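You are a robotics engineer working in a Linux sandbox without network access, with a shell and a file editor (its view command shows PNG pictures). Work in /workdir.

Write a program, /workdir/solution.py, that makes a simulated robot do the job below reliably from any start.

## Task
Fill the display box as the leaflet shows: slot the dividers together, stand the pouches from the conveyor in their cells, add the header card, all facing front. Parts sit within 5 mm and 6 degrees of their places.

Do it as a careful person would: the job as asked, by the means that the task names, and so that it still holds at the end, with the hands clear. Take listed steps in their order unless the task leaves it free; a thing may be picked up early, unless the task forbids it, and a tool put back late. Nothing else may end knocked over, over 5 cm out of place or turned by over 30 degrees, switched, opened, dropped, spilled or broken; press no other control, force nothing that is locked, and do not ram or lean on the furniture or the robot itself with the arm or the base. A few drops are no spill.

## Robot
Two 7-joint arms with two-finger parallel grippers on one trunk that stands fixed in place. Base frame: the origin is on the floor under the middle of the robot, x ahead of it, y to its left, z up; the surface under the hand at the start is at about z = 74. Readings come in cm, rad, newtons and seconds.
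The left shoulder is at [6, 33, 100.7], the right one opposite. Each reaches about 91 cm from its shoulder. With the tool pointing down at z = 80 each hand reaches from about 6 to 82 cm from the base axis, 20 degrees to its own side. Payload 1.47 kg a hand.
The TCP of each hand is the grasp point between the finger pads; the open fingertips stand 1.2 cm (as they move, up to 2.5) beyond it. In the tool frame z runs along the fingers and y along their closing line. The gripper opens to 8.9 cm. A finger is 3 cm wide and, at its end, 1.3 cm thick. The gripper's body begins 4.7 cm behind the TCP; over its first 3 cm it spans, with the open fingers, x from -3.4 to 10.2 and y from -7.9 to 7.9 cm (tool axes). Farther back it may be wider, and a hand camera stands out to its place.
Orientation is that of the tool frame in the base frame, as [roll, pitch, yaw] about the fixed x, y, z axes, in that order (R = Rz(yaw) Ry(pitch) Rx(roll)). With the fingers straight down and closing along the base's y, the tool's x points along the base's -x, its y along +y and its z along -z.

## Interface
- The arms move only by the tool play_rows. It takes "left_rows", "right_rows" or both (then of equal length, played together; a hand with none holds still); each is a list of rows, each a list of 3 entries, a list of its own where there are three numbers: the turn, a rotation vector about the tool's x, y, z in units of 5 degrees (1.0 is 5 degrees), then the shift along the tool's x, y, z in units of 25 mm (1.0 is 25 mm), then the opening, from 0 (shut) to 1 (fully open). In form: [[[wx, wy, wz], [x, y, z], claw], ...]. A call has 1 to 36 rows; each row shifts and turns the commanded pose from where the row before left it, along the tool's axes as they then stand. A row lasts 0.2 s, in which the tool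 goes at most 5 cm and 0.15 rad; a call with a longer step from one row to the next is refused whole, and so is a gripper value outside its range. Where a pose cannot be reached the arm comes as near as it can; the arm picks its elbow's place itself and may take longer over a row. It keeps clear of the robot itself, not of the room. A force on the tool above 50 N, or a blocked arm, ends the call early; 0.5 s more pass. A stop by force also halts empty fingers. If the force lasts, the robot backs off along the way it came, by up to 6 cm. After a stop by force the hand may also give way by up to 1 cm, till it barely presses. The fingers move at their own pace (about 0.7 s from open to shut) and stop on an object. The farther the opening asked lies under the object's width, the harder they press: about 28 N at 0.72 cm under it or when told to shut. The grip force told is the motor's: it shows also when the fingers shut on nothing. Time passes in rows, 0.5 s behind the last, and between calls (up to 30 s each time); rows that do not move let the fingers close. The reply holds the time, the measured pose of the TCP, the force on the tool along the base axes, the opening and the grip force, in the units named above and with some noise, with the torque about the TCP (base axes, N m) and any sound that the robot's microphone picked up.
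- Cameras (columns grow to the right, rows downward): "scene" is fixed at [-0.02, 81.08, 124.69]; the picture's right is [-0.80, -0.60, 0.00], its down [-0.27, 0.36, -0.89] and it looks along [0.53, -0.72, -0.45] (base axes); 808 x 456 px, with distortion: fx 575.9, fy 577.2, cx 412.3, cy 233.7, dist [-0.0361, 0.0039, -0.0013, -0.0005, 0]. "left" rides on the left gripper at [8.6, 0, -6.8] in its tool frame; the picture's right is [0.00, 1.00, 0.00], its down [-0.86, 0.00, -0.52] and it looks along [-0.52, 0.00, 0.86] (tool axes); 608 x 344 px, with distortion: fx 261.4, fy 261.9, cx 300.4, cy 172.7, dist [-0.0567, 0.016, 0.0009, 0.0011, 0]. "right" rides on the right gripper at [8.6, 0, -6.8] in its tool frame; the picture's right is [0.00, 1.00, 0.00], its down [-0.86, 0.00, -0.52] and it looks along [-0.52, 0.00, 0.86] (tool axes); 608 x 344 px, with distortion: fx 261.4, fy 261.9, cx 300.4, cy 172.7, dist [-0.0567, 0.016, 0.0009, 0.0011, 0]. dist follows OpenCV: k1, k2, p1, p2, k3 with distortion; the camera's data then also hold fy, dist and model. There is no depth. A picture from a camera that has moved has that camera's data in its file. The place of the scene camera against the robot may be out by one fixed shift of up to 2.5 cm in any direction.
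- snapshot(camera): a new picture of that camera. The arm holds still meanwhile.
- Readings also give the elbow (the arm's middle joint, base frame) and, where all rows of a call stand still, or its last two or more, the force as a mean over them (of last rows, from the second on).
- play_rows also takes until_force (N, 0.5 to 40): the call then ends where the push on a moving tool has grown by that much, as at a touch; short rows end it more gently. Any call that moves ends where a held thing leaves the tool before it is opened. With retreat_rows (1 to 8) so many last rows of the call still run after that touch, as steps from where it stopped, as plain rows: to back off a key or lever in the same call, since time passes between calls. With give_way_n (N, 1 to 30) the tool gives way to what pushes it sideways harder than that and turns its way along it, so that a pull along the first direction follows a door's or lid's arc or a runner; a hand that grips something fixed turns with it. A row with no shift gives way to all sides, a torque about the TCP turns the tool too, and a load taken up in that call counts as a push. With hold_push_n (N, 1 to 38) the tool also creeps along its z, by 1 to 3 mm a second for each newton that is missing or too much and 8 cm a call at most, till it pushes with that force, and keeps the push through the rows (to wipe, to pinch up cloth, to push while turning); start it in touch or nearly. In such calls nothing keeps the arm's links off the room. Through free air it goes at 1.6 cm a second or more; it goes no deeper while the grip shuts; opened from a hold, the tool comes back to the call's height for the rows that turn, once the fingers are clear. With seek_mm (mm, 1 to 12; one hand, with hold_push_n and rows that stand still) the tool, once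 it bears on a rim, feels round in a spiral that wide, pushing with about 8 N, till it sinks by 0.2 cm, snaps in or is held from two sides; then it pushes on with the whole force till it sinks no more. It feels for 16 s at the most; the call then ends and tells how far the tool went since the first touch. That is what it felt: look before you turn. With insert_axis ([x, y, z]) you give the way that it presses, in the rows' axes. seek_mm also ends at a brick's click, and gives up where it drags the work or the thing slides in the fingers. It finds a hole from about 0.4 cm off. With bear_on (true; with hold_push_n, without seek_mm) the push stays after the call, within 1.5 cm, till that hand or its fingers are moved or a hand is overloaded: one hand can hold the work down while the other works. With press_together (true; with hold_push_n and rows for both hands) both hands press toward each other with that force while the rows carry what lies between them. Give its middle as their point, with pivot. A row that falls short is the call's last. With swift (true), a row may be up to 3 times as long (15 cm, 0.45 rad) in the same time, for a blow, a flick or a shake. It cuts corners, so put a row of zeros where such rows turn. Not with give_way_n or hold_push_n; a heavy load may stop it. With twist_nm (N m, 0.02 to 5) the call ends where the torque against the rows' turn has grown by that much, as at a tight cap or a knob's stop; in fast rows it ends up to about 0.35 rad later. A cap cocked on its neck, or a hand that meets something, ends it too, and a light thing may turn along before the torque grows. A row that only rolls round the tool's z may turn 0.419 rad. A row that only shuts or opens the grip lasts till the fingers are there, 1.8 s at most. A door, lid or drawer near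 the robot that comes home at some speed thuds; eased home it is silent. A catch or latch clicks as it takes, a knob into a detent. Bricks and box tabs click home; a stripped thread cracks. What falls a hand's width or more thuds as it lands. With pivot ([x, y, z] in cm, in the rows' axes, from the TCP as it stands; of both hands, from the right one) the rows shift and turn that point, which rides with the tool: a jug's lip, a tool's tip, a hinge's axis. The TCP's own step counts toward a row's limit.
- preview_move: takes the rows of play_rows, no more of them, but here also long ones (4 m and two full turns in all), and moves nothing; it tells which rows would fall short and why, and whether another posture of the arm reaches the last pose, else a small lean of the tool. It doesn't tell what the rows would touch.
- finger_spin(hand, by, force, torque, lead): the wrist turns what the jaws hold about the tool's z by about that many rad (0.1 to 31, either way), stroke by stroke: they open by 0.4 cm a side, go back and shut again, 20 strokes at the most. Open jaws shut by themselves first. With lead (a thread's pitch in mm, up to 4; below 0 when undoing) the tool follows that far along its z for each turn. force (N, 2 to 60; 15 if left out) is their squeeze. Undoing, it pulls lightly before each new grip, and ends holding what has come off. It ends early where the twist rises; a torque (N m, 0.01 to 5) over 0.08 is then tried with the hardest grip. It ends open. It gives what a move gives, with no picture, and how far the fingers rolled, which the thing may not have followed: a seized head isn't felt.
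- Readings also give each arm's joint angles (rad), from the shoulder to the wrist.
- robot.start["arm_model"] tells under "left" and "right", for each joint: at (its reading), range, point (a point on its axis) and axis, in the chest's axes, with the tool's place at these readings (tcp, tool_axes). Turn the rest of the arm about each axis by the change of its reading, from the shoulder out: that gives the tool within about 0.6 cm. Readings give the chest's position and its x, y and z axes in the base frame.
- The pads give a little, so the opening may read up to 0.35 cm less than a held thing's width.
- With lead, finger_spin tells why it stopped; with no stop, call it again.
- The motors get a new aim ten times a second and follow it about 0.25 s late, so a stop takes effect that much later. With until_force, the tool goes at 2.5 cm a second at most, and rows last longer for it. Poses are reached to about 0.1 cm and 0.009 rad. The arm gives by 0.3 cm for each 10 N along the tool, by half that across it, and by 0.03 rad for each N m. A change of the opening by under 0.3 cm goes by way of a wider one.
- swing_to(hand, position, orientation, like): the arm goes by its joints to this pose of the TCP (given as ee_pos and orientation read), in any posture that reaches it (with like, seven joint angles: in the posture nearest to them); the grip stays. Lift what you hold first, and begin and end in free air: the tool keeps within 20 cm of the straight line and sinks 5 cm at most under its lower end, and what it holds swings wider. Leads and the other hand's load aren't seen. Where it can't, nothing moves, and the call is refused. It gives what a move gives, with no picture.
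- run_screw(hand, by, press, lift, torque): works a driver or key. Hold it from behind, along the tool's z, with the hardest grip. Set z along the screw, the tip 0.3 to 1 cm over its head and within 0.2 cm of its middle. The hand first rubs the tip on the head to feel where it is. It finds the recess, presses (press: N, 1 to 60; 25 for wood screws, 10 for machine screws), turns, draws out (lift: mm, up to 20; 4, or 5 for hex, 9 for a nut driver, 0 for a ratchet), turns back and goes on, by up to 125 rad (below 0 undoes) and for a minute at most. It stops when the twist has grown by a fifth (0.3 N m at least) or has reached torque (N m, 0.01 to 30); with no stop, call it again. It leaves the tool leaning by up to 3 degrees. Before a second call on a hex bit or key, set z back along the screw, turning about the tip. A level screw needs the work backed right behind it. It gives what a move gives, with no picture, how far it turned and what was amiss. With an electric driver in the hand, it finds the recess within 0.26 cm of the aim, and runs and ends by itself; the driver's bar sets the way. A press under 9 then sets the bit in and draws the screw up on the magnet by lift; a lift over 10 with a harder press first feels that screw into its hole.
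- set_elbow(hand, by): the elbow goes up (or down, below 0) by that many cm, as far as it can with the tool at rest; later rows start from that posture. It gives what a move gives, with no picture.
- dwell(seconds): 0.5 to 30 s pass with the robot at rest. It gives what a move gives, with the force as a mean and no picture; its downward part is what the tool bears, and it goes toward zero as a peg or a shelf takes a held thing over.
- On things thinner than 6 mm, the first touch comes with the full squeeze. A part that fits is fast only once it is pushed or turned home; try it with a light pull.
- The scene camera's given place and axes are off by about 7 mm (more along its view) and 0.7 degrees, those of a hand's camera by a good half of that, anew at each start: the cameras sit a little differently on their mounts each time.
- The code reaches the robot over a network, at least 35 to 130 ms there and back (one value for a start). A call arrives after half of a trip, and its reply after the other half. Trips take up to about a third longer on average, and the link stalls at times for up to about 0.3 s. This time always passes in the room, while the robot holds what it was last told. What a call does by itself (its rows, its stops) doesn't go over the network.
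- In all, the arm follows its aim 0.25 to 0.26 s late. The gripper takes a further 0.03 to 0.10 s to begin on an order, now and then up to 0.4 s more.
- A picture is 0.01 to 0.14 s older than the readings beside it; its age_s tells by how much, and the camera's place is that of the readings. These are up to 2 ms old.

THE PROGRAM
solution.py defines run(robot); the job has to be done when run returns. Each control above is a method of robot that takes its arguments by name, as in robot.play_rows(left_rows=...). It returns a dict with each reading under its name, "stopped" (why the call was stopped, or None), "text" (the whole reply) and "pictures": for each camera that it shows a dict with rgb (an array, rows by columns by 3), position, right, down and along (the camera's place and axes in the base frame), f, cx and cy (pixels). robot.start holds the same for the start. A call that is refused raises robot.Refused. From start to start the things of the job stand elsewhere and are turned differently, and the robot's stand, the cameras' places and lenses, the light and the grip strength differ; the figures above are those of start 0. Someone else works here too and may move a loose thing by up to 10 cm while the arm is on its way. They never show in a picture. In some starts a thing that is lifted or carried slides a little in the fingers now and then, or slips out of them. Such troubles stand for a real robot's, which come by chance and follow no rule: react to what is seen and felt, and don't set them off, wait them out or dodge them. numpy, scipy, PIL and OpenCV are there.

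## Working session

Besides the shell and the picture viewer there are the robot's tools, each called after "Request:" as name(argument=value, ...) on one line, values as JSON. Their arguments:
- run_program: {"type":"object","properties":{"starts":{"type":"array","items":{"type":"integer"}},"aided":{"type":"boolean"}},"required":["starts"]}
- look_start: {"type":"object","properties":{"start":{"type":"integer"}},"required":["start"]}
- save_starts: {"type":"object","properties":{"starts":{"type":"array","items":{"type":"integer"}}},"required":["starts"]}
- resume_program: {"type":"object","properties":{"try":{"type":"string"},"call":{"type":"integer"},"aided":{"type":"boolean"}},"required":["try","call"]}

Start 0 reads:
time: 0.0
left_ee_pos: [40.31, 22.7, 108.13]
left_orientation: [-3.142, 0.0, -3.142]
left_wrist_force: [-0.2, -0.5, -0.1]
left_torque: [0.01, -0.03, -0.04]
left_width: 8.91
left_gripper_force: 0.0
left_joint angles: [0.634, -0.424, -0.269, 2.108, -0.11, 1.443, -2.74]
left_elbow: [0.91, 38.46, 129.68]
right_ee_pos: [37.45, -11.38, 107.39]
right_orientation: [3.142, 0.0, 3.142]
right_wrist_force: [0.2, 0.0, 0.0]
right_torque: [0.0, -0.02, -0.01]
right_width: 8.89
right_gripper_force: 0.1
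right_joint angles: [0.833, -0.335, -0.192, 2.066, -0.065, 1.407, -2.48]
right_elbow: [3.64, -37.44, 129.98]
chest position: [-0.02, -0.02, 100.7]
chest axes: [[1.0, 0.0004, 0.0], [-0.0004, 1.0, 0.0], [0.0, 0.0, 1.0]]
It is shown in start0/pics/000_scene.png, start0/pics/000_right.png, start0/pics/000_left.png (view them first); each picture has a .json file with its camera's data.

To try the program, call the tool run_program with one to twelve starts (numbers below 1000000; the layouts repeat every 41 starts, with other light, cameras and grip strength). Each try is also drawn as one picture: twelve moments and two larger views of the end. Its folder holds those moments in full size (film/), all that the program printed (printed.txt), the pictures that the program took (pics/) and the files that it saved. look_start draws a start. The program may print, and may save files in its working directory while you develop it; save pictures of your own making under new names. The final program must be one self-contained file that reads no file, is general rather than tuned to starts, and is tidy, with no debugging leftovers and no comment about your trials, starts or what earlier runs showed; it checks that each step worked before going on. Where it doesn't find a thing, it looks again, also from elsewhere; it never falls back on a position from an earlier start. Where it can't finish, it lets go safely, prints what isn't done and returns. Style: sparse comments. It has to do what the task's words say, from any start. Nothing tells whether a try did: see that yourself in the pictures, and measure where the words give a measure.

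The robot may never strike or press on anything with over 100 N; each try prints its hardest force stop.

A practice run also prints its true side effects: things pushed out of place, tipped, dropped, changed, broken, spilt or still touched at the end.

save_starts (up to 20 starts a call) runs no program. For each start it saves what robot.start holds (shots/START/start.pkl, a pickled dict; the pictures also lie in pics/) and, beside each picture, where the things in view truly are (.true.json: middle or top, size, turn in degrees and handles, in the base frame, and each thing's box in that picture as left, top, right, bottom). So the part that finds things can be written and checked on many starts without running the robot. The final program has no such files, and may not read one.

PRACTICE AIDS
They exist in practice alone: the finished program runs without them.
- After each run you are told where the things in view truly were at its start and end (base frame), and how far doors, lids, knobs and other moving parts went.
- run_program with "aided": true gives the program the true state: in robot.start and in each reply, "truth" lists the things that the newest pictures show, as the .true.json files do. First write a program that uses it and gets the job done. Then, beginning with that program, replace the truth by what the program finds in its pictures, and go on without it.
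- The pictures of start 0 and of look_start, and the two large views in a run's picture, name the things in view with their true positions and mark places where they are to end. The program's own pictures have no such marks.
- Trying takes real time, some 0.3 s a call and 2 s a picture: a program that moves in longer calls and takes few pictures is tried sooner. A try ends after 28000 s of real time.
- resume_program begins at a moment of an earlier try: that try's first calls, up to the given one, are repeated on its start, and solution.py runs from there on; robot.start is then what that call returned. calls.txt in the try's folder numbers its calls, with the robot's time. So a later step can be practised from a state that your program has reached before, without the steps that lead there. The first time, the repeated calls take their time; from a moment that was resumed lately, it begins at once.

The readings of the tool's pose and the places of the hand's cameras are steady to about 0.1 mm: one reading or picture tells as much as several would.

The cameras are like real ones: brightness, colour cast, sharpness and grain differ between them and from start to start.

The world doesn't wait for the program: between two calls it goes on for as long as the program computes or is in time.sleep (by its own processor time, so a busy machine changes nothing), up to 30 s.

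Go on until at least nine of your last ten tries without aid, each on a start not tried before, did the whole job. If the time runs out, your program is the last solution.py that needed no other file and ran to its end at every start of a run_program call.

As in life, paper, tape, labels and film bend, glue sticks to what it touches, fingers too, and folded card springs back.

```bash
cd /workdir; ls -laR . | head -50; cat start0/pics/*.json; nproc; free -g; python3 -V; pip list 2>/dev/null | head -50
```

```text
.:
total 16
drwxr-xr-x  4 agent agent 4096 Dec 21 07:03 .
drwxr-xr-x 22 root  root  4096 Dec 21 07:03 ..
drwxr-xr-x  2 agent agent 4096 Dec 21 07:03 pics
drwxr-xr-x  3 agent agent 4096 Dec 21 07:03 start0

./pics:
total 8
drwxr-xr-x 2 agent agent 4096 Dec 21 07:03 .
drwxr-xr-x 4 agent agent 4096 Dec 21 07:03 ..

./start0:
total 12
drwxr-xr-x 3 agent agent 4096 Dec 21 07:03 .
drwxr-xr-x 4 agent agent 4096 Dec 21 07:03 ..
drwxr-xr-x 2 agent agent 4096 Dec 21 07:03 pics

./start0/pics:
total 1072
drwxr-xr-x 2 agent agent   4096 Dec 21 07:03 .
drwxr-xr-x 3 agent agent   4096 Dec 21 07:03 ..
-rw-r--r-- 1 agent agent    267 Jan  1  1970 000_left.json
-rw-r--r-- 1 agent agent 284958 Jan  1  1970 000_left.png
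-rw-r--r-- 1 agent agent    271 Jan  1  1970 000_right.json
-rw-r--r-- 1 agent agent 293269 Jan  1  1970 000_right.png
-rw-r--r-- 1 agent agent    277 Jan  1  1970 000_scene.json
-rw-r--r-- 1 agent agent 492044 Jan  1  1970 000_scene.png
{"position": [31.64, 22.75, 114.76], "right": [0.001, 1.0, 0.0006], "down": [0.8558, -0.0012, 0.5174], "along": [0.5174, -0.0, -0.8558], "f": 261.4, "cx": 300.4, "cy": 172.7, "fy": 261.9, "dist": [-0.0567, 0.016, 0.0009, 0.0011, 0], "model": "radial", "age_s": 0.118}{"position": [28.78, -11.37, 114.19], "right": [0.0009, 1.0, 0.0008], "down": [0.8557, -0.0011, 0.5174], "along": [0.5174, 0.0002, -0.8557], "f": 261.4, "cx": 300.4, "cy": 172.7, "fy": 261.9, "dist": [-0.0567, 0.016, 0.0009, 0.0011, 0], "model": "radial", "age_s": 0.128}{"position": [-0.02, 81.08, 124.69], "right": [-0.8012, -0.5983, 0.0], "down": [-0.2688, 0.3599, -0.8934], "along": [0.5346, -0.7159, -0.4492], "f": 575.9, "cx": 412.3, "cy": 233.7, "fy": 577.2, "dist": [-0.0361, 0.0039, -0.0013, -0.0005, 0], "model": "radial", "age_s": 0.111}2
               total        used        free      shared  buff/cache   available
Mem:               3           0           3           0           0           3
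Swap:              0           0           0
Python 3.13.15
```

View /workdir/start0/pics/000_scene.png

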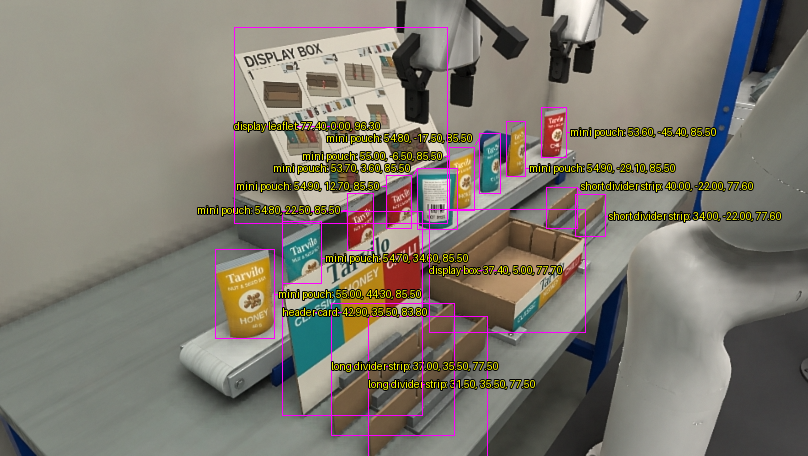

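View /workdir/start0/pics/000_right.png

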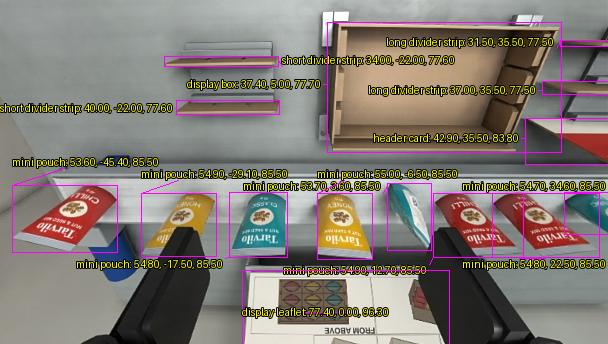

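View /workdir/start0/pics/000_left.png

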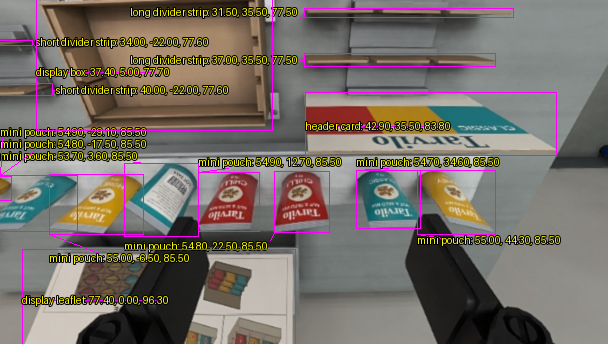

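Request:
save_starts(starts=[0,1,2,3,4,5,6,7,8,9,10,11,12,13,14,15,16,17,18,19])

```text
shots/0: start.pkl, pics/000_scene.true.json, pics/000_right.true.json, pics/000_left.true.json
shots/1: start.pkl, pics/000_scene.true.json, pics/000_right.true.json, pics/000_left.true.json
shots/2: start.pkl, pics/000_scene.true.json, pics/000_right.true.json, pics/000_left.true.json
shots/3: start.pkl, pics/000_scene.true.json, pics/000_right.true.json, pics/000_left.true.json
shots/4: start.pkl, pics/000_scene.true.json, pics/000_right.true.json, pics/000_left.true.json
shots/5: start.pkl, pics/000_scene.true.json, pics/000_right.true.json, pics/000_left.true.json
shots/6: start.pkl, pics/000_scene.true.json, pics/000_right.true.json, pics/000_left.true.json
shots/7: start.pkl, pics/000_scene.true.json, pics/000_right.true.json, pics/000_left.true.json
shots/8: start.pkl, pics/000_scene.true.json, pics/000_right.true.json, pics/000_left.true.json
shots/9: start.pkl, pics/000_scene.true.json, pics/000_right.true.json, pics/000_left.true.json
shots/10: start.pkl, pics/000_scene.true.json, pics/000_right.true.json, pics/000_left.true.json
shots/11: start.pkl, pics/000_scene.true.json, pics/000_right.true.json, pics/000_left.true.json
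shots/12: start.pkl, pics/000_scene.true.json, pics/000_right.true.json, pics/000_left.true.json
shots/13: start.pkl, pics/000_scene.true.json, pics/000_right.true.json, pics/000_left.true.json
shots/14: start.pkl, pics/000_scene.true.json, pics/000_right.true.json, pics/000_left.true.json
shots/15: start.pkl, pics/000_scene.true.json, pics/000_right.true.json, pics/000_left.true.json
shots/16: start.pkl, pics/000_scene.true.json, pics/000_right.true.json, pics/000_left.true.json
shots/17: start.pkl, pics/000_scene.true.json, pics/000_right.true.json, pics/000_left.true.json
shots/18: start.pkl, pics/000_scene.true.json, pics/000_right.true.json, pics/000_left.true.json
shots/19: start.pkl, pics/000_scene.true.json, pics/000_right.true.json, pics/000_left.true.json
```

Request:
save_starts(starts=[20,21,22,23,24,25,26,27,28,29,30,31,32,33,34,35,36,37,38,39])

```text
shots/20: start.pkl, pics/000_scene.true.json, pics/000_right.true.json, pics/000_left.true.json
shots/21: start.pkl, pics/000_scene.true.json, pics/000_right.true.json, pics/000_left.true.json
shots/22: start.pkl, pics/000_scene.true.json, pics/000_right.true.json, pics/000_left.true.json
shots/23: start.pkl, pics/000_scene.true.json, pics/000_right.true.json, pics/000_left.true.json
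shots/24: start.pkl, pics/000_scene.true.json, pics/000_right.true.json, pics/000_left.true.json
shots/25: start.pkl, pics/000_scene.true.json, pics/000_right.true.json, pics/000_left.true.json
shots/26: start.pkl, pics/000_scene.true.json, pics/000_right.true.json, pics/000_left.true.json
shots/27: start.pkl, pics/000_scene.true.json, pics/000_right.true.json, pics/000_left.true.json
shots/28: start.pkl, pics/000_scene.true.json, pics/000_right.true.json, pics/000_left.true.json
shots/29: start.pkl, pics/000_scene.true.json, pics/000_right.true.json, pics/000_left.true.json
shots/30: start.pkl, pics/000_scene.true.json, pics/000_right.true.json, pics/000_left.true.json
shots/31: start.pkl, pics/000_scene.true.json, pics/000_right.true.json, pics/000_left.true.json
shots/32: start.pkl, pics/000_scene.true.json, pics/000_right.true.json, pics/000_left.true.json
shots/33: start.pkl, pics/000_scene.true.json, pics/000_right.true.json, pics/000_left.true.json
shots/34: start.pkl, pics/000_scene.true.json, pics/000_right.true.json, pics/000_left.true.json
shots/35: start.pkl, pics/000_scene.true.json, pics/000_right.true.json, pics/000_left.true.json
shots/36: start.pkl, pics/000_scene.true.json, pics/000_right.true.json, pics/000_left.true.json
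shots/37: start.pkl, pics/000_scene.true.json, pics/000_right.true.json, pics/000_left.true.json
shots/38: start.pkl, pics/000_scene.true.json, pics/000_right.true.json, pics/000_left.true.json
shots/39: start.pkl, pics/000_scene.true.json, pics/000_right.true.json, pics/000_left.true.json
```

```bash
cd /workdir; ls -R shots/0; cat shots/0/pics/000_scene.true.json; echo; python3 -c "
import pickle
d=pickle.load(open('shots/0/start.pkl','rb'))
for k,v in d.items():
    if k=='pictures':
        for c,p in v.items(): print(c,{a:(b if a!='rgb' else b.shape) for a,b in p.items()})
    else: print(k,':',v)
"; python3 -c "import numpy,scipy,cv2,PIL;print(numpy.__version__,scipy.__version__,cv2.__version__,PIL.__version__)"; python3 -c "import matplotlib"; python3 -c "import torch"; python3 -c "import sklearn"
```

```text
shots/0:
pics
start.pkl

shots/0/pics:
000_left.json
000_left.png
000_left.true.json
000_right.json
000_right.png
000_right.true.json
000_scene.json
000_scene.png
000_scene.true.json
{"time_s": 0.0, "things": [{"name": "long divider strip", "centre": [31.5, 35.5, 77.5], "size": [24.7, 0.3, 5.5], "yaw": -90.0, "tilt": 0, "foot_top_z": [74.8, 80.3], "box": [368, 316, 487, 457]}, {"name": "short divider strip", "centre": [34.0, -22.0, 77.6], "size": [13.5, 0.3, 5.5], "yaw": -90.0, "tilt": 0, "foot_top_z": [74.8, 80.3], "box": [575, 194, 605, 236]}, {"name": "long divider strip", "centre": [37.0, 35.5, 77.5], "size": [24.7, 0.3, 5.5], "yaw": -90.0, "tilt": 0, "foot_top_z": [74.8, 80.3], "box": [331, 303, 454, 435]}, {"name": "short divider strip", "centre": [40.0, -22.0, 77.6], "size": [13.5, 0.3, 5.5], "yaw": -90.0, "tilt": 0, "foot_top_z": [74.8, 80.3], "box": [546, 187, 577, 228]}, {"name": "header card", "centre": [42.9, 35.5, 83.8], "size": [24.6, 0.3, 18.0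], "yaw": -90.0, "tilt": 3, "foot_top_z": [74.8, 92.8], "box": [282, 211, 422, 415]}, {"name": "mini pouch", "centre": [55.0, 44.3, 85.5], "size": [7.0, 3.4, 11.0], "yaw": -106.0, "tilt": 0, "foot_top_z": [80.0, 91.0], "box": [215, 249, 274, 338]}, {"name": "mini pouch", "centre": [54.7, 34.6, 85.5], "size": [7.0, 3.4, 11.0], "yaw": -90.0, "tilt": 0, "foot_top_z": [80.0, 91.0], "box": [282, 221, 321, 283]}, {"name": "mini pouch", "centre": [54.8, 22.5, 85.5], "size": [7.0, 3.4, 11.0], "yaw": -82.0, "tilt": 0, "foot_top_z": [80.0, 91.0], "box": [347, 193, 373, 250]}, {"name": "mini pouch", "centre": [54.9, 12.7, 85.5], "size": [7.0, 3.4, 11.0], "yaw": -87.0, "tilt": 0, "foot_top_z": [80.0, 91.0], "box": [386, 175, 411, 228]}, {"name": "mini pouch", "centre": [53.7, 3.6, 85.5], "size": [7.0, 3.4, 11.0], "yaw": 39.0, "tilt": 0, "foot_top_z": [80.0, 91.0], "box": [417, 168, 457, 229]}, {"name": "mini pouch", "centre": [55.0, -6.5, 85.5], "size": [7.0, 3.4, 11.0], "yaw": -97.0, "tilt": 0, "foot_top_z": [80.0, 91.0], "box": [449, 147, 474, 210]}, {"name": "mini pouch", "centre": [54.8, -17.5, 85.5], "size": [7.0, 3.4, 11.0], "yaw": -87.0, "tilt": 0, "foot_top_z": [80.0, 91.0], "box": [479, 133, 500, 193]}, {"name": "mini pouch", "centre": [54.9, -29.1, 85.5], "size": [7.0, 3.4, 11.0], "yaw": -87.0, "tilt": 0, "foot_top_z": [80.0, 91.0], "box": [506, 121, 525, 176]}, {"name": "mini pouch", "centre": [53.6, -45.4, 85.5], "size": [7.0, 3.4, 11.0], "yaw": -109.0, "tilt": 0, "foot_top_z": [80.0, 91.0], "box": [541, 107, 566, 157]}, {"name": "display box", "centre": [37.4, 5.0, 77.7], "size": [25.6, 15.2, 7.5], "yaw": -90.0, "tilt": 0, "foot_top_z": [74.0, 81.5], "box": [429, 209, 585, 332]}, {"name": "display leaflet", "centre": [77.4, 0.0, 96.3], "size": [42.0, 19.3, 26.5], "yaw":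 -90.0, "tilt": 0, "foot_top_z": [83.0, 109.5], "box": [234, 27, 447, 223]}]}
stopped : None
text : time: 0.0
left_ee_pos: [40.31, 22.7, 108.13]
left_orientation: [-3.142, 0.0, -3.142]
left_wrist_force: [-0.2, -0.5, -0.1]
left_torque: [0.01, -0.03, -0.04]
left_width: 8.91
left_gripper_force: 0.0
left_joint angles: [0.634, -0.424, -0.269, 2.108, -0.11, 1.443, -2.74]
left_elbow: [0.91, 38.46, 129.68]
right_ee_pos: [37.45, -11.38, 107.39]
right_orientation: [3.142, 0.0, 3.142]
right_wrist_force: [0.2, 0.0, 0.0]
right_torque: [0.0, -0.02, -0.01]
right_width: 8.89
right_gripper_force: 0.1
right_joint angles: [0.833, -0.335, -0.192, 2.066, -0.065, 1.407, -2.48]
right_elbow: [3.64, -37.44, 129.98]
chest position: [-0.02, -0.02, 100.7]
chest axes: [[1.0, 0.0004, 0.0], [-0.0004, 1.0, 0.0], [0.0, 0.0, 1.0]]
time : 0.0
left_ee_pos : [40.31, 22.7, 108.13]
left_orientation : [-3.142, 0.0, -3.142]
left_wrist_force : [-0.2, -0.5, -0.1]
left_torque : [0.01, -0.03, -0.04]
left_width : 8.91
left_gripper_force : 0.0
left_joint angles : [0.634, -0.424, -0.269, 2.108, -0.11, 1.443, -2.74]
left_elbow : [0.91, 38.46, 129.68]
right_ee_pos : [37.45, -11.38, 107.39]
right_orientation : [3.142, 0.0, 3.142]
right_wrist_force : [0.2, 0.0, 0.0]
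right_torque : [0.0, -0.02, -0.01]
right_width : 8.89
right_gripper_force : 0.1
right_joint angles : [0.833, -0.335, -0.192, 2.066, -0.065, 1.407, -2.48]
right_elbow : [3.64, -37.44, 129.98]
chest position : [-0.02, -0.02, 100.7]
chest axes : [[1.0, 0.0004, 0.0], [-0.0004, 1.0, 0.0], [0.0, 0.0, 1.0]]
scene {'position': array([-2.0000e-02,  8.1080e+01,  1.2469e+02]), 'right': array([-0.8012, -0.5983,  0.    ]), 'down': array([-0.2688,  0.3599, -0.8934]), 'along': array([ 0.5346, -0.7159, -0.4492]), 'f': 575.9, 'cx': 412.3, 'cy': 233.7, 'fy': 577.2, 'dist': array([-0.0361,  0.0039, -0.0013, -0.0005,  0.    ]), 'model': 'radial', 'age_s': 0.111, 'rgb': (456, 808, 3)}
right {'position': array([ 28.78, -11.37, 114.19]), 'right': array([9.e-04, 1.e+00, 8.e-04]), 'down': array([ 0.8557, -0.0011,  0.5174]), 'along': array([ 5.174e-01,  2.000e-04, -8.557e-01]), 'f': 261.4, 'cx': 300.4, 'cy': 172.7, 'fy': 261.9, 'dist': array([-0.0567,  0.016 ,  0.0009,  0.0011,  0.    ]), 'model': 'radial', 'age_s': 0.128, 'rgb': (344, 608, 3)}
left {'position': array([ 31.64,  22.75, 114.76]), 'right': array([1.e-03, 1.e+00, 6.e-04]), 'down': array([ 0.8558, -0.0012,  0.5174]), 'along': array([ 0.5174, -0.    , -0.8558]), 'f': 261.4, 'cx': 300.4, 'cy': 172.7, 'fy': 261.9, 'dist': array([-0.0567,  0.016 ,  0.0009,  0.0011,  0.    ]), 'model': 'radial', 'age_s': 0.118, 'rgb': (344, 608, 3)}
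arm_model : {'left': {'at': [0.63408, -0.42412, -0.26948, 2.10871, -0.11065, 1.44409, -2.73982], 'range': [[-3.05433, 3.05433], [-2.02458, 2.05949], [-3.05433, 3.05433], [-0.05236, 3.15905], [-3.05433, 3.05433], [-1.65806, 3.10669], [-3.05433, 3.05433]], 'point': [[6.0, 33.0, 0.0], [6.0, 33.0, 0.0], [-3.71, 40.14, 26.7], [0.83, 38.54, 28.79], [33.33, 25.67, 32.1], [33.33, 25.67, 32.1], [40.33, 22.7, 22.4]], 'axis': [[0.0, 0.0, -1.0], [0.5924, 0.8057, 0.0], [0.3315, -0.2438, -0.9114], [0.3755, 0.9203, -0.1096], [-0.9131, 0.3876, 0.1263], [0.3907, 0.9205, -0.0001], [-0.0001, 0.0001, 1.0]], 'slides': [False, False, False, False, False, False, False], 'tcp': [40.33, 22.7, 7.42], 'tool_axes': [[-1.0, -0.0004, -0.0001], [-0.0004, 1.0, -0.0001], [0.0001, -0.0001, -1.0]]}, 'right': {'at': [0.83322, -0.3358, -0.19216, 2.06612, -0.06388, 1.40586, -2.47994], 'range': [[-3.05433, 3.05433], [-2.02458, 2.05949], [-3.05433, 3.05433], [-0.05236, 3.15905], [-3.05433, 3.05433], [-1.65806, 3.10669], [-3.05433, 3.05433]], 'point': [[6.0, -33.0, 0.0], [6.0, -33.0, 0.0], [-0.49, -40.15, 27.66], [3.52, -37.22, 29.36], [31.47, -16.06, 31.37], [31.47, -16.06, 31.37], [37.47, -11.39, 21.67]], 'axis': [[0.0, 0.0, 1.0], [-0.7401, 0.6725, 0.0], [-0.2217, -0.2439, 0.9441], [-0.6051, 0.7936, 0.063], [0.7781, 0.6063, -0.1642], [-0.6147, 0.7888, 0.0], [0.0, 0.0, -1.0]], 'slides': [False, False, False, False, False, False, False], 'tcp': [37.47, -11.39, 6.69], 'tool_axes': [[-1.0, -0.0004, 0.0], [-0.0004, 1.0, 0.0], [0.0, 0.0, -1.0]]}}
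2.3.5 1.16.1 4.12.0 12.3.0Traceback (most recent call last):
  File "<string>", line 1, in <module>
    import matplotlib
ModuleNotFoundError: No module named 'matplotlib'
Traceback (most recent call last):
  File "<string>", line 1, in <module>
    import torch
ModuleNotFoundError: No module named 'torch'
Traceback (most recent call last):
  File "<string>", line 1, in <module>
    import sklearn
ModuleNotFoundError: No module named 'sklearn'
```

Request:
save_starts(starts=[40])

```text
shots/40: start.pkl, pics/000_scene.true.json, pics/000_right.true.json, pics/000_left.true.json
```

```bash
cd /workdir; cat > summ.py <<'E'
import json,pickle,glob,numpy as np
for s in range(41):
    try: d=pickle.load(open(f'shots/{s}/start.pkl','rb'))
    except: continue
    th={}
    for c in ['scene','left','right']:
        for t in json.load(open(f'shots/{s}/pics/000_{c}.true.json'))['things']:
            th[(t['name'],tuple(t['centre']))]=t
    th=list(th.values())
    print('==',s,d['left_ee_pos'],d['right_ee_pos'],d['chest position'],d['pictures']['scene']['position'])
    o=''
    for n in ['display box','long divider strip','short divider strip','header card','display leaflet']:
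        o+=' | '+n[:9]+' '+' '.join(f"{t['centre']}{t['yaw']:.0f}" for t in th if t['name']==n)+str([t['size'] for t in th if t['name']==n][:1])
    print(o.replace(', ',','))
    p=sorted([t for t in th if t['name']=='mini pouch'],key=lambda t:-t['centre'][1])
    print('   ',len(p),p[0]['size'],p[0]['foot_top_z'],' '.join(f"({t['centre'][0]},{t['centre'][1]},{t['yaw']:.0f})" for t in p), set(t['name'] for t in th)-{'display box','long divider strip','short divider strip','header card','display leaflet','mini pouch'})
E
python3 summ.py | head -60
```

```text
== 0 [40.31, 22.7, 108.13] [37.45, -11.38, 107.39] [-0.02, -0.02, 100.7] [-2.0000e-02  8.1080e+01  1.2469e+02]
 | display b [37.4,5.0,77.7]-90[[25.6,15.2,7.5]] | long divi [31.5,35.5,77.5]-90 [37.0,35.5,77.5]-90[[24.7,0.3,5.5]] | short div [34.0,-22.0,77.6]-90 [40.0,-22.0,77.6]-90[[13.5,0.3,5.5]] | header ca [42.9,35.5,83.8]-90[[24.6,0.3,18.0]] | display l [77.4,0.0,96.3]-90[[42.0,19.3,26.5]]
    9 [7.0, 3.4, 11.0] [80.0, 91.0] (55.0,44.3,-106) (54.7,34.6,-90) (54.8,22.5,-82) (54.9,12.7,-87) (53.7,3.6,39) (55.0,-6.5,-97) (54.8,-17.5,-87) (54.9,-29.1,-87) (53.6,-45.4,-109) set()
== 1 [42.82, 34.14, 101.09] [50.08, -2.62, 108.26] [0.0, 0.02, 100.7] [ 12.92  98.33 113.75]
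 | display b [42.4,15.0,77.7]-90[[25.6,15.2,7.5]] | long divi [36.5,45.5,77.5]-90 [42.0,45.5,77.5]-90[[24.7,0.3,5.5]] | short div [39.0,-12.0,77.6]-90 [45.0,-12.0,77.6]-90[[13.5,0.3,5.5]] | header ca [47.9,45.5,83.8]-90[[24.6,0.3,18.0]] | display l [82.4,10.0,96.3]-90[[42.0,19.3,26.5]]
    9 [7.0, 3.4, 11.0] [80.0, 91.0] (59.5,54.6,-100) (59.5,43.0,-95) (59.4,31.8,-83) (58.1,23.2,180) (60.0,13.6,-89) (59.8,2.5,-92) (59.5,-6.5,-94) (60.1,-21.3,126) (60.5,-34.7,60) set()
== 2 [41.33, 20.82, 108.06] [44.53, -12.59, 102.13] [0.0, -0.01, 100.71] [ 32.78  94.22 113.96]
 | display b [47.4,5.0,77.7]-90[[25.6,15.2,7.5]] | long divi [41.5,35.5,77.5]-90 [47.0,35.5,77.5]-90[[24.7,0.3,5.5]] | short div [44.0,-22.0,77.6]-90 [50.0,-22.0,77.6]-90[[13.5,0.3,5.5]] | header ca [52.9,35.5,83.8]-90[[24.6,0.3,18.0]] | display l [86.8,0.7,96.3]-91[[42.0,19.3,26.5]]
    9 [7.0, 3.4, 11.0] [80.0, 91.0] (64.9,45.3,-94) (64.6,33.7,-96) (65.2,24.5,-85) (64.7,12.8,-99) (65.6,2.7,-91) (65.0,-6.5,-97) (64.7,-18.9,-95) (66.6,-28.2,84) (67.9,-36.5,174) set()
== 3 [46.81, 37.25, 109.35] [38.84, -5.07, 109.1] [-0.0, -0.01, 100.71] [ 33.53 100.77 112.99]
 | display b [52.4,15.0,77.7]-90[[25.6,15.2,7.5]] | long divi [46.5,45.5,77.5]-90 [52.0,45.5,77.5]-90[[24.7,0.3,5.5]] | short div [49.0,-12.0,77.6]-90 [55.0,-12.0,77.6]-90[[13.5,0.3,5.5]] | header ca [57.9,45.5,83.8]-90[[24.6,0.3,18.0]] | display l []
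    9 [7.0, 3.4, 11.0] [80.0, 91.0] (70.4,53.5,-102) (69.9,44.2,-97) (69.4,34.8,-81) (69.9,24.7,-88) (69.1,14.3,108) (68.6,2.5,-77) (70.0,-6.5,-90) (69.7,-15.5,-84) (71.1,-33.0,-81) set()
== 4 [34.77, 18.0, 110.25] [37.64, -10.82, 106.84] [-0.0, -0.0, 100.7] [ 30.28  96.22 113.35]
 | display b [47.4,10.0,77.7]-90[[25.6,15.2,7.5]] | long divi [41.5,40.5,77.5]-90 [47.0,40.5,77.5]-90[[24.7,0.3,5.5]] | short div [44.0,-17.0,77.6]-90 [50.0,-17.0,77.6]-90[[13.5,0.3,5.5]] | header ca [52.9,40.5,83.8]-90[[24.6,0.3,18.0]] | display l []
    9 [7.0, 3.4, 11.0] [80.0, 91.0] (65.4,47.3,-100) (65.0,38.5,-91) (65.0,28.5,-84) (65.0,17.5,-93) (65.0,8.5,-87) (64.8,-1.4,-101) (66.2,-11.8,-90) (66.1,-22.0,-150) (66.1,-36.4,-64) set()
== 5 [41.74, 19.97, 105.47] [41.73, -20.02, 101.95] [-0.01, -0.02, 100.7] [-19.81 104.36 120.36]
 | display b [47.4,0.0,77.7]-90[[25.6,15.2,7.5]] | long divi [41.5,30.5,77.5]-90 [47.0,30.5,77.5]-90[[24.7,0.3,5.5]] | short div [44.0,-27.0,77.6]-90 [50.0,-27.0,77.6]-90[[13.5,0.3,5.5]] | header ca [52.9,30.5,83.8]-90[[24.6,0.3,18.0]] | display l []
    9 [7.0, 3.4, 11.0] [80.0, 91.0] (64.1,41.7,57) (64.7,31.9,-96) (65.2,18.4,-88) (66.2,8.3,-30) (65.3,-1.9,-90) (65.3,-11.3,-99) (64.0,-22.3,-126) (65.0,-31.5,-83) (64.2,-41.1,103) set()
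== 6 [38.26, 26.02, 106.66] [45.03, -10.65, 104.97] [-0.0, -0.0, 100.69] [  2.28 -65.25 113.45]
 | display b [52.4,15.0,77.7]-90[[25.6,15.2,7.5]] | long divi [46.5,45.5,77.5]-90 [52.0,45.5,77.5]-90[[24.7,0.3,5.5]] | short div [49.0,-12.0,77.6]-90 [55.0,-12.0,77.6]-90[[13.5,0.3,5.5]] | header ca [57.9,45.5,83.8]-90[[24.6,0.3,18.0]] | display l []
    9 [7.0, 3.4, 11.0] [80.0, 91.0] (70.7,52.8,-98) (71.0,42.7,-90) (70.0,33.5,-84) (70.8,23.9,-45) (67.5,14.5,-2) (68.5,2.4,-176) (69.7,-7.8,151) (69.7,-16.8,-78) (70.4,-32.6,8) set()
== 7 [38.66, 30.77, 105.66] [45.08, -10.47, 104.27] [-0.0, -0.0, 100.69] [ 12.44 -78.31 114.6 ]
 | display b [37.4,10.0,77.7]-90[[25.6,15.2,7.5]] | long divi [31.5,40.5,77.5]-90 [37.0,40.5,77.5]-90[[24.7,0.3,5.5]] | short div [34.0,-17.0,77.6]-90 [40.0,-17.0,77.6]-90[[13.5,0.3,5.5]] | header ca [42.9,40.5,83.8]-90[[24.6,0.3,18.0]] | display l [77.4,5.0,96.3]-90[[42.0,19.3,26.5]]
    9 [7.0, 3.4, 11.0] [80.0, 91.0] (55.0,49.3,-97) (55.0,38.5,-91) (55.3,29.8,-87) (54.4,19.0,-92) (54.8,8.9,-86) (54.6,-2.7,-99) (54.3,-11.7,-87) (54.7,-21.7,-85) (55.2,-33.2,53) set()
== 8 [43.54, 15.72, 103.55] [34.14, -19.18, 111.05] [-0.0, -0.01, 100.7] [  3.44 -84.5  118.03]
 | display b [47.4,-5.0,77.7]-90[[25.6,15.2,7.5]] | long divi [41.5,25.5,77.5]-90 [47.0,25.5,77.5]-90[[24.7,0.3,5.5]] | short div [44.0,-32.0,77.6]-90 [50.0,-32.0,77.6]-90[[13.5,0.3,5.5]] | header ca [52.9,25.5,83.8]-90[[24.6,0.3,18.0]] | display l []
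    9 [7.0, 3.4, 11.0] [80.0, 91.0] (64.7,33.8,-101) (65.1,23.6,-84) (64.7,14.7,-82) (65.4,2.9,-92) (64.7,-7.6,-89) (65.0,-16.5,-97) (65.9,-23.8,13) (63.8,-37.3,59) (65.5,-49.1,-88) set()
== 9 [42.59, 18.09, 104.64] [42.06, -19.29, 102.87] [0.02, 0.0, 100.71] [ 22.57  87.27 117.5 ]
 | display b [42.4,0.0,77.7]-90[[25.6,15.2,7.5]] | long divi [36.5,30.5,77.5]-90 [42.0,30.5,77.5]-90[[24.7,0.3,5.5]] | short div [39.0,-27.0,77.6]-90 [45.0,-27.0,77.6]-90[[13.5,0.3,5.5]] | header ca [47.9,30.5,83.8]-90[[24.6,0.3,18.0]] | display l [82.6,-5.8,96.3]-92[[42.0,19.3,26.5]]
    9 [7.0, 3.4, 11.0] [80.0, 91.0] (60.6,41.8,-97) (60.5,30.5,-96) (59.3,20.7,-165) (60.1,9.3,-105) (60.1,-2.4,-84) (58.5,-13.0,161) (60.0,-21.5,-90) (58.8,-30.1,6) (60.7,-47.9,-179) set()
== 10 [38.0, 9.54, 107.43] [41.59, -20.3, 104.01] [0.0, 0.02, 100.71] [ 21.01 106.91 140.66]
 | display b [52.4,-5.0,77.7]-90[[25.6,15.2,7.5]] | long divi [46.5,25.5,77.5]-90 [52.0,25.5,77.5]-90[[24.7,0.3,5.5]] | short div [49.0,-32.0,77.6]-90 [55.0,-32.0,77.6]-90[[13.5,0.3,5.5]] | header ca [57.9,25.5,83.8]-90[[24.6,0.3,18.0]] | display l []
    9 [7.0, 3.4, 11.0] [80.0, 91.0] (71.6,31.7,-3) (69.7,23.2,-97) (70.0,13.5,-84) (70.1,4.3,-91) (70.1,-5.9,-83) (70.3,-16.0,-99) (71.3,-26.3,83) (69.6,-41.5,-85) (70.9,-52.8,-73) set()
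== 11 [44.04, 14.2, 100.18] [35.09, -60.55, 110.41] [0.0, 0.0, 100.7] [ 13.86 -98.31 109.11]
 | display b [52.4,0.0,77.7]-90[[25.6,15.2,7.5]] | long divi [46.5,30.5,77.5]-90 [52.0,30.5,77.5]-90[[24.7,0.3,5.5]] | short div [49.0,-27.0,77.6]-90 [55.0,-27.0,77.6]-90[[13.5,0.3,5.5]] | header ca [57.9,30.5,83.8]-90[[24.6,0.3,18.0]] | display l []
    9 [7.0, 3.4, 11.0] [80.0, 91.0] (70.2,38.9,-98) (69.2,29.7,-86) (70.6,16.5,-85) (67.4,7.6,-139) (69.7,-1.1,-91) (70.0,-11.5,-97) (69.5,-22.2,-85) (69.5,-35.4,-82) (71.7,-44.7,-67) {'nut pouch'}
== 12 [40.18, 22.97, 108.1] [42.72, -17.78, 106.08] [0.01, -0.01, 100.7] [ -2.    80.17 117.57]
 | display b [42.4,5.0,77.7]-90[[25.6,15.2,7.5]] | long divi [36.5,35.5,77.5]-90 [42.0,35.5,77.5]-90[[24.7,0.3,5.5]] | short div [39.0,-22.0,77.6]-90 [45.0,-22.0,77.6]-90[[13.5,0.3,5.5]] | header ca [47.9,35.5,83.8]-90[[24.6,0.3,18.0]] | display l []
    9 [7.0, 3.4, 11.0] [80.0, 91.0] (58.8,42.1,98) (60.0,33.5,-91) (60.1,23.1,-83) (61.0,10.1,-180) (59.7,2.4,-88) (59.9,-7.4,-93) (60.1,-16.6,-77) (59.7,-25.8,-86) (60.6,-41.1,20) set()
== 13 [42.46, 18.43, 103.9] [32.91, -62.67, 111.32] [0.0, -0.01, 100.69] [  0.54  70.23 116.95]
 | display b [52.4,-5.0,77.7]-90[[25.6,15.2,7.5]] | long divi [46.5,25.5,77.5]-90 [52.0,25.5,77.5]-90[[24.7,0.3,5.5]] | short div [49.0,-32.0,77.6]-90 [55.0,-32.0,77.6]-90[[13.5,0.3,5.5]] | header ca [57.9,25.5,83.8]-90[[24.6,0.3,18.0]] | display l []
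    9 [7.0, 3.4, 11.0] [80.0, 91.0] (71.3,36.1,121) (69.2,23.1,-178) (70.0,13.5,-84) (70.8,6.2,177) (69.5,-6.7,-83) (70.4,-16.0,-101) (70.4,-26.2,-99) (71.3,-35.6,171) (71.5,-56.7,5) set()
== 14 [39.11, 24.72, 107.35] [44.66, -12.06, 103.12] [-0.01, -0.0, 100.71] [  0.31 -67.62 123.68]
 | display b [52.4,5.0,77.7]-90[[25.6,15.2,7.5]] | long divi [46.5,35.5,77.5]-90 [52.0,35.5,77.5]-90[[24.7,0.3,5.5]] | short div [49.0,-22.0,77.6]-90 [55.0,-22.0,77.6]-90[[13.5,0.3,5.5]] | header ca [57.9,35.5,83.8]-90[[24.6,0.3,18.0]] | display l []
    9 [7.0, 3.4, 11.0] [80.0, 91.0] (70.6,43.8,-99) (69.7,33.0,-96) (69.6,23.1,-87) (69.7,14.2,-87) (69.9,5.4,-90) (70.1,-6.5,-105) (70.0,-16.5,-90) (71.1,-25.7,110) (69.5,-40.6,-90) set()
== 15 [45.5, 34.53, 105.82] [44.47, -12.84, 100.61] [-0.02, 0.0, 100.7] [  6.06 -70.25 110.6 ]
 | display b [52.4,10.0,77.7]-90[[25.6,15.2,7.5]] | long divi [46.5,40.5,77.5]-90 [52.0,40.5,77.5]-90[[24.7,0.3,5.5]] | short div [49.0,-17.0,77.6]-90 [55.0,-17.0,77.6]-90[[13.5,0.3,5.5]] | header ca [57.9,40.5,83.8]-90[[24.6,0.3,18.0]] | display l []
    9 [7.0, 3.4, 11.0] [80.0, 91.0] (69.9,50.6,-94) (70.6,37.5,-96) (70.0,28.5,-84) (70.3,17.5,-90) (68.2,8.2,-4) (70.0,-1.7,-100) (70.0,-11.5,-90) (70.8,-20.8,123) (69.9,-34.2,-19) set()
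== 16 [42.89, 17.45, 101.0] [39.54, -24.04, 105.85] [-0.01, 0.02, 100.7] [  3.3  -95.47 112.47]
 | display b [42.4,-5.0,77.7]-90[[25.6,15.2,7.5]] | long divi [36.5,25.5,77.5]-90 [42.0,25.5,77.5]-90[[24.7,0.3,5.5]] | short div [39.0,-32.0,77.6]-90 [45.0,-32.0,77.6]-90[[13.5,0.3,5.5]] | header ca [47.9,25.5,83.8]-90[[24.6,0.3,18.0]] | display l []
    9 [7.0, 3.4, 11.0] [80.0, 91.0] (59.8,34.8,-104) (60.3,25.3,-102) (58.2,15.2,-92) (60.6,5.3,-95) (59.7,-4.7,10) (59.7,-18.1,-100) (58.7,-28.2,5) (60.6,-38.8,-83) (59.5,-56.3,-85) set()
== 17 [42.44, 18.45, 100.83] [40.98, -21.53, 105.31] [0.01, -0.0, 100.7] [ -0.58 -91.97 112.77]
 | display b [47.4,-5.0,77.7]-90[[25.6,15.2,7.5]] | long divi [41.5,25.5,77.5]-90 [47.0,25.5,77.5]-90[[24.7,0.3,5.5]] | short div [44.0,-32.0,77.6]-90 [50.0,-32.0,77.6]-90[[13.5,0.3,5.5]] | header ca [52.9,25.5,83.8]-90[[24.6,0.3,18.0]] | display l []
    9 [7.0, 3.4, 11.0] [80.0, 91.0] (65.0,36.3,99) (64.3,25.5,-94) (66.6,13.4,179) (64.6,4.7,-95) (65.0,-6.5,-87) (66.5,-15.3,-64) (65.8,-26.0,-92) (64.8,-35.1,102) (66.0,-56.1,145) set()
== 18 [36.28, 28.72, 111.62] [37.33, -11.84, 111.07] [0.01, 0.0, 100.69] [ 17.84  87.97 128.23]
 | display b [52.4,10.0,77.7]-90[[25.6,15.2,7.5]] | long divi [46.5,40.5,77.5]-90 [52.0,40.5,77.5]-90[[24.7,0.3,5.5]] | short div [49.0,-17.0,77.6]-90 [55.0,-17.0,77.6]-90[[13.5,0.3,5.5]] | header ca [57.9,40.5,83.8]-90[[24.6,0.3,18.0]] | display l []
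    9 [7.0, 3.4, 11.0] [80.0, 91.0] (69.6,51.3,-100) (66.2,42.0,14) (70.0,28.5,-84) (71.0,20.2,152) (70.0,8.5,-87) (69.9,-0.8,-98) (72.0,-12.4,-27) (70.7,-21.1,-83) (70.5,-30.2,-87) set()
== 19 [41.2, 21.04, 104.53] [34.69, -18.17, 110.07] [0.0, 0.01, 100.69] [ 21.84 -82.4  128.76]
 | display b [47.4,0.0,77.7]-90[[25.6,15.2,7.5]] | long divi [41.5,30.5,77.5]-90 [47.0,30.5,77.5]-90[[24.7,0.3,5.5]] | short div [44.0,-27.0,77.6]-90 [50.0,-27.0,77.6]-90[[13.5,0.3,5.5]] | header ca [52.9,30.5,83.8]-90[[24.6,0.3,18.0]] | display l []
    9 [7.0, 3.4, 11.0] [80.0, 91.0] (66.4,41.6,-131) (66.0,29.4,-90) (65.7,20.6,-86) (65.1,8.6,-90) (64.7,-2.7,-90) (65.4,-13.2,-98) (66.6,-21.5,179) (65.3,-31.9,-89) (65.1,-42.9,85) set()
```

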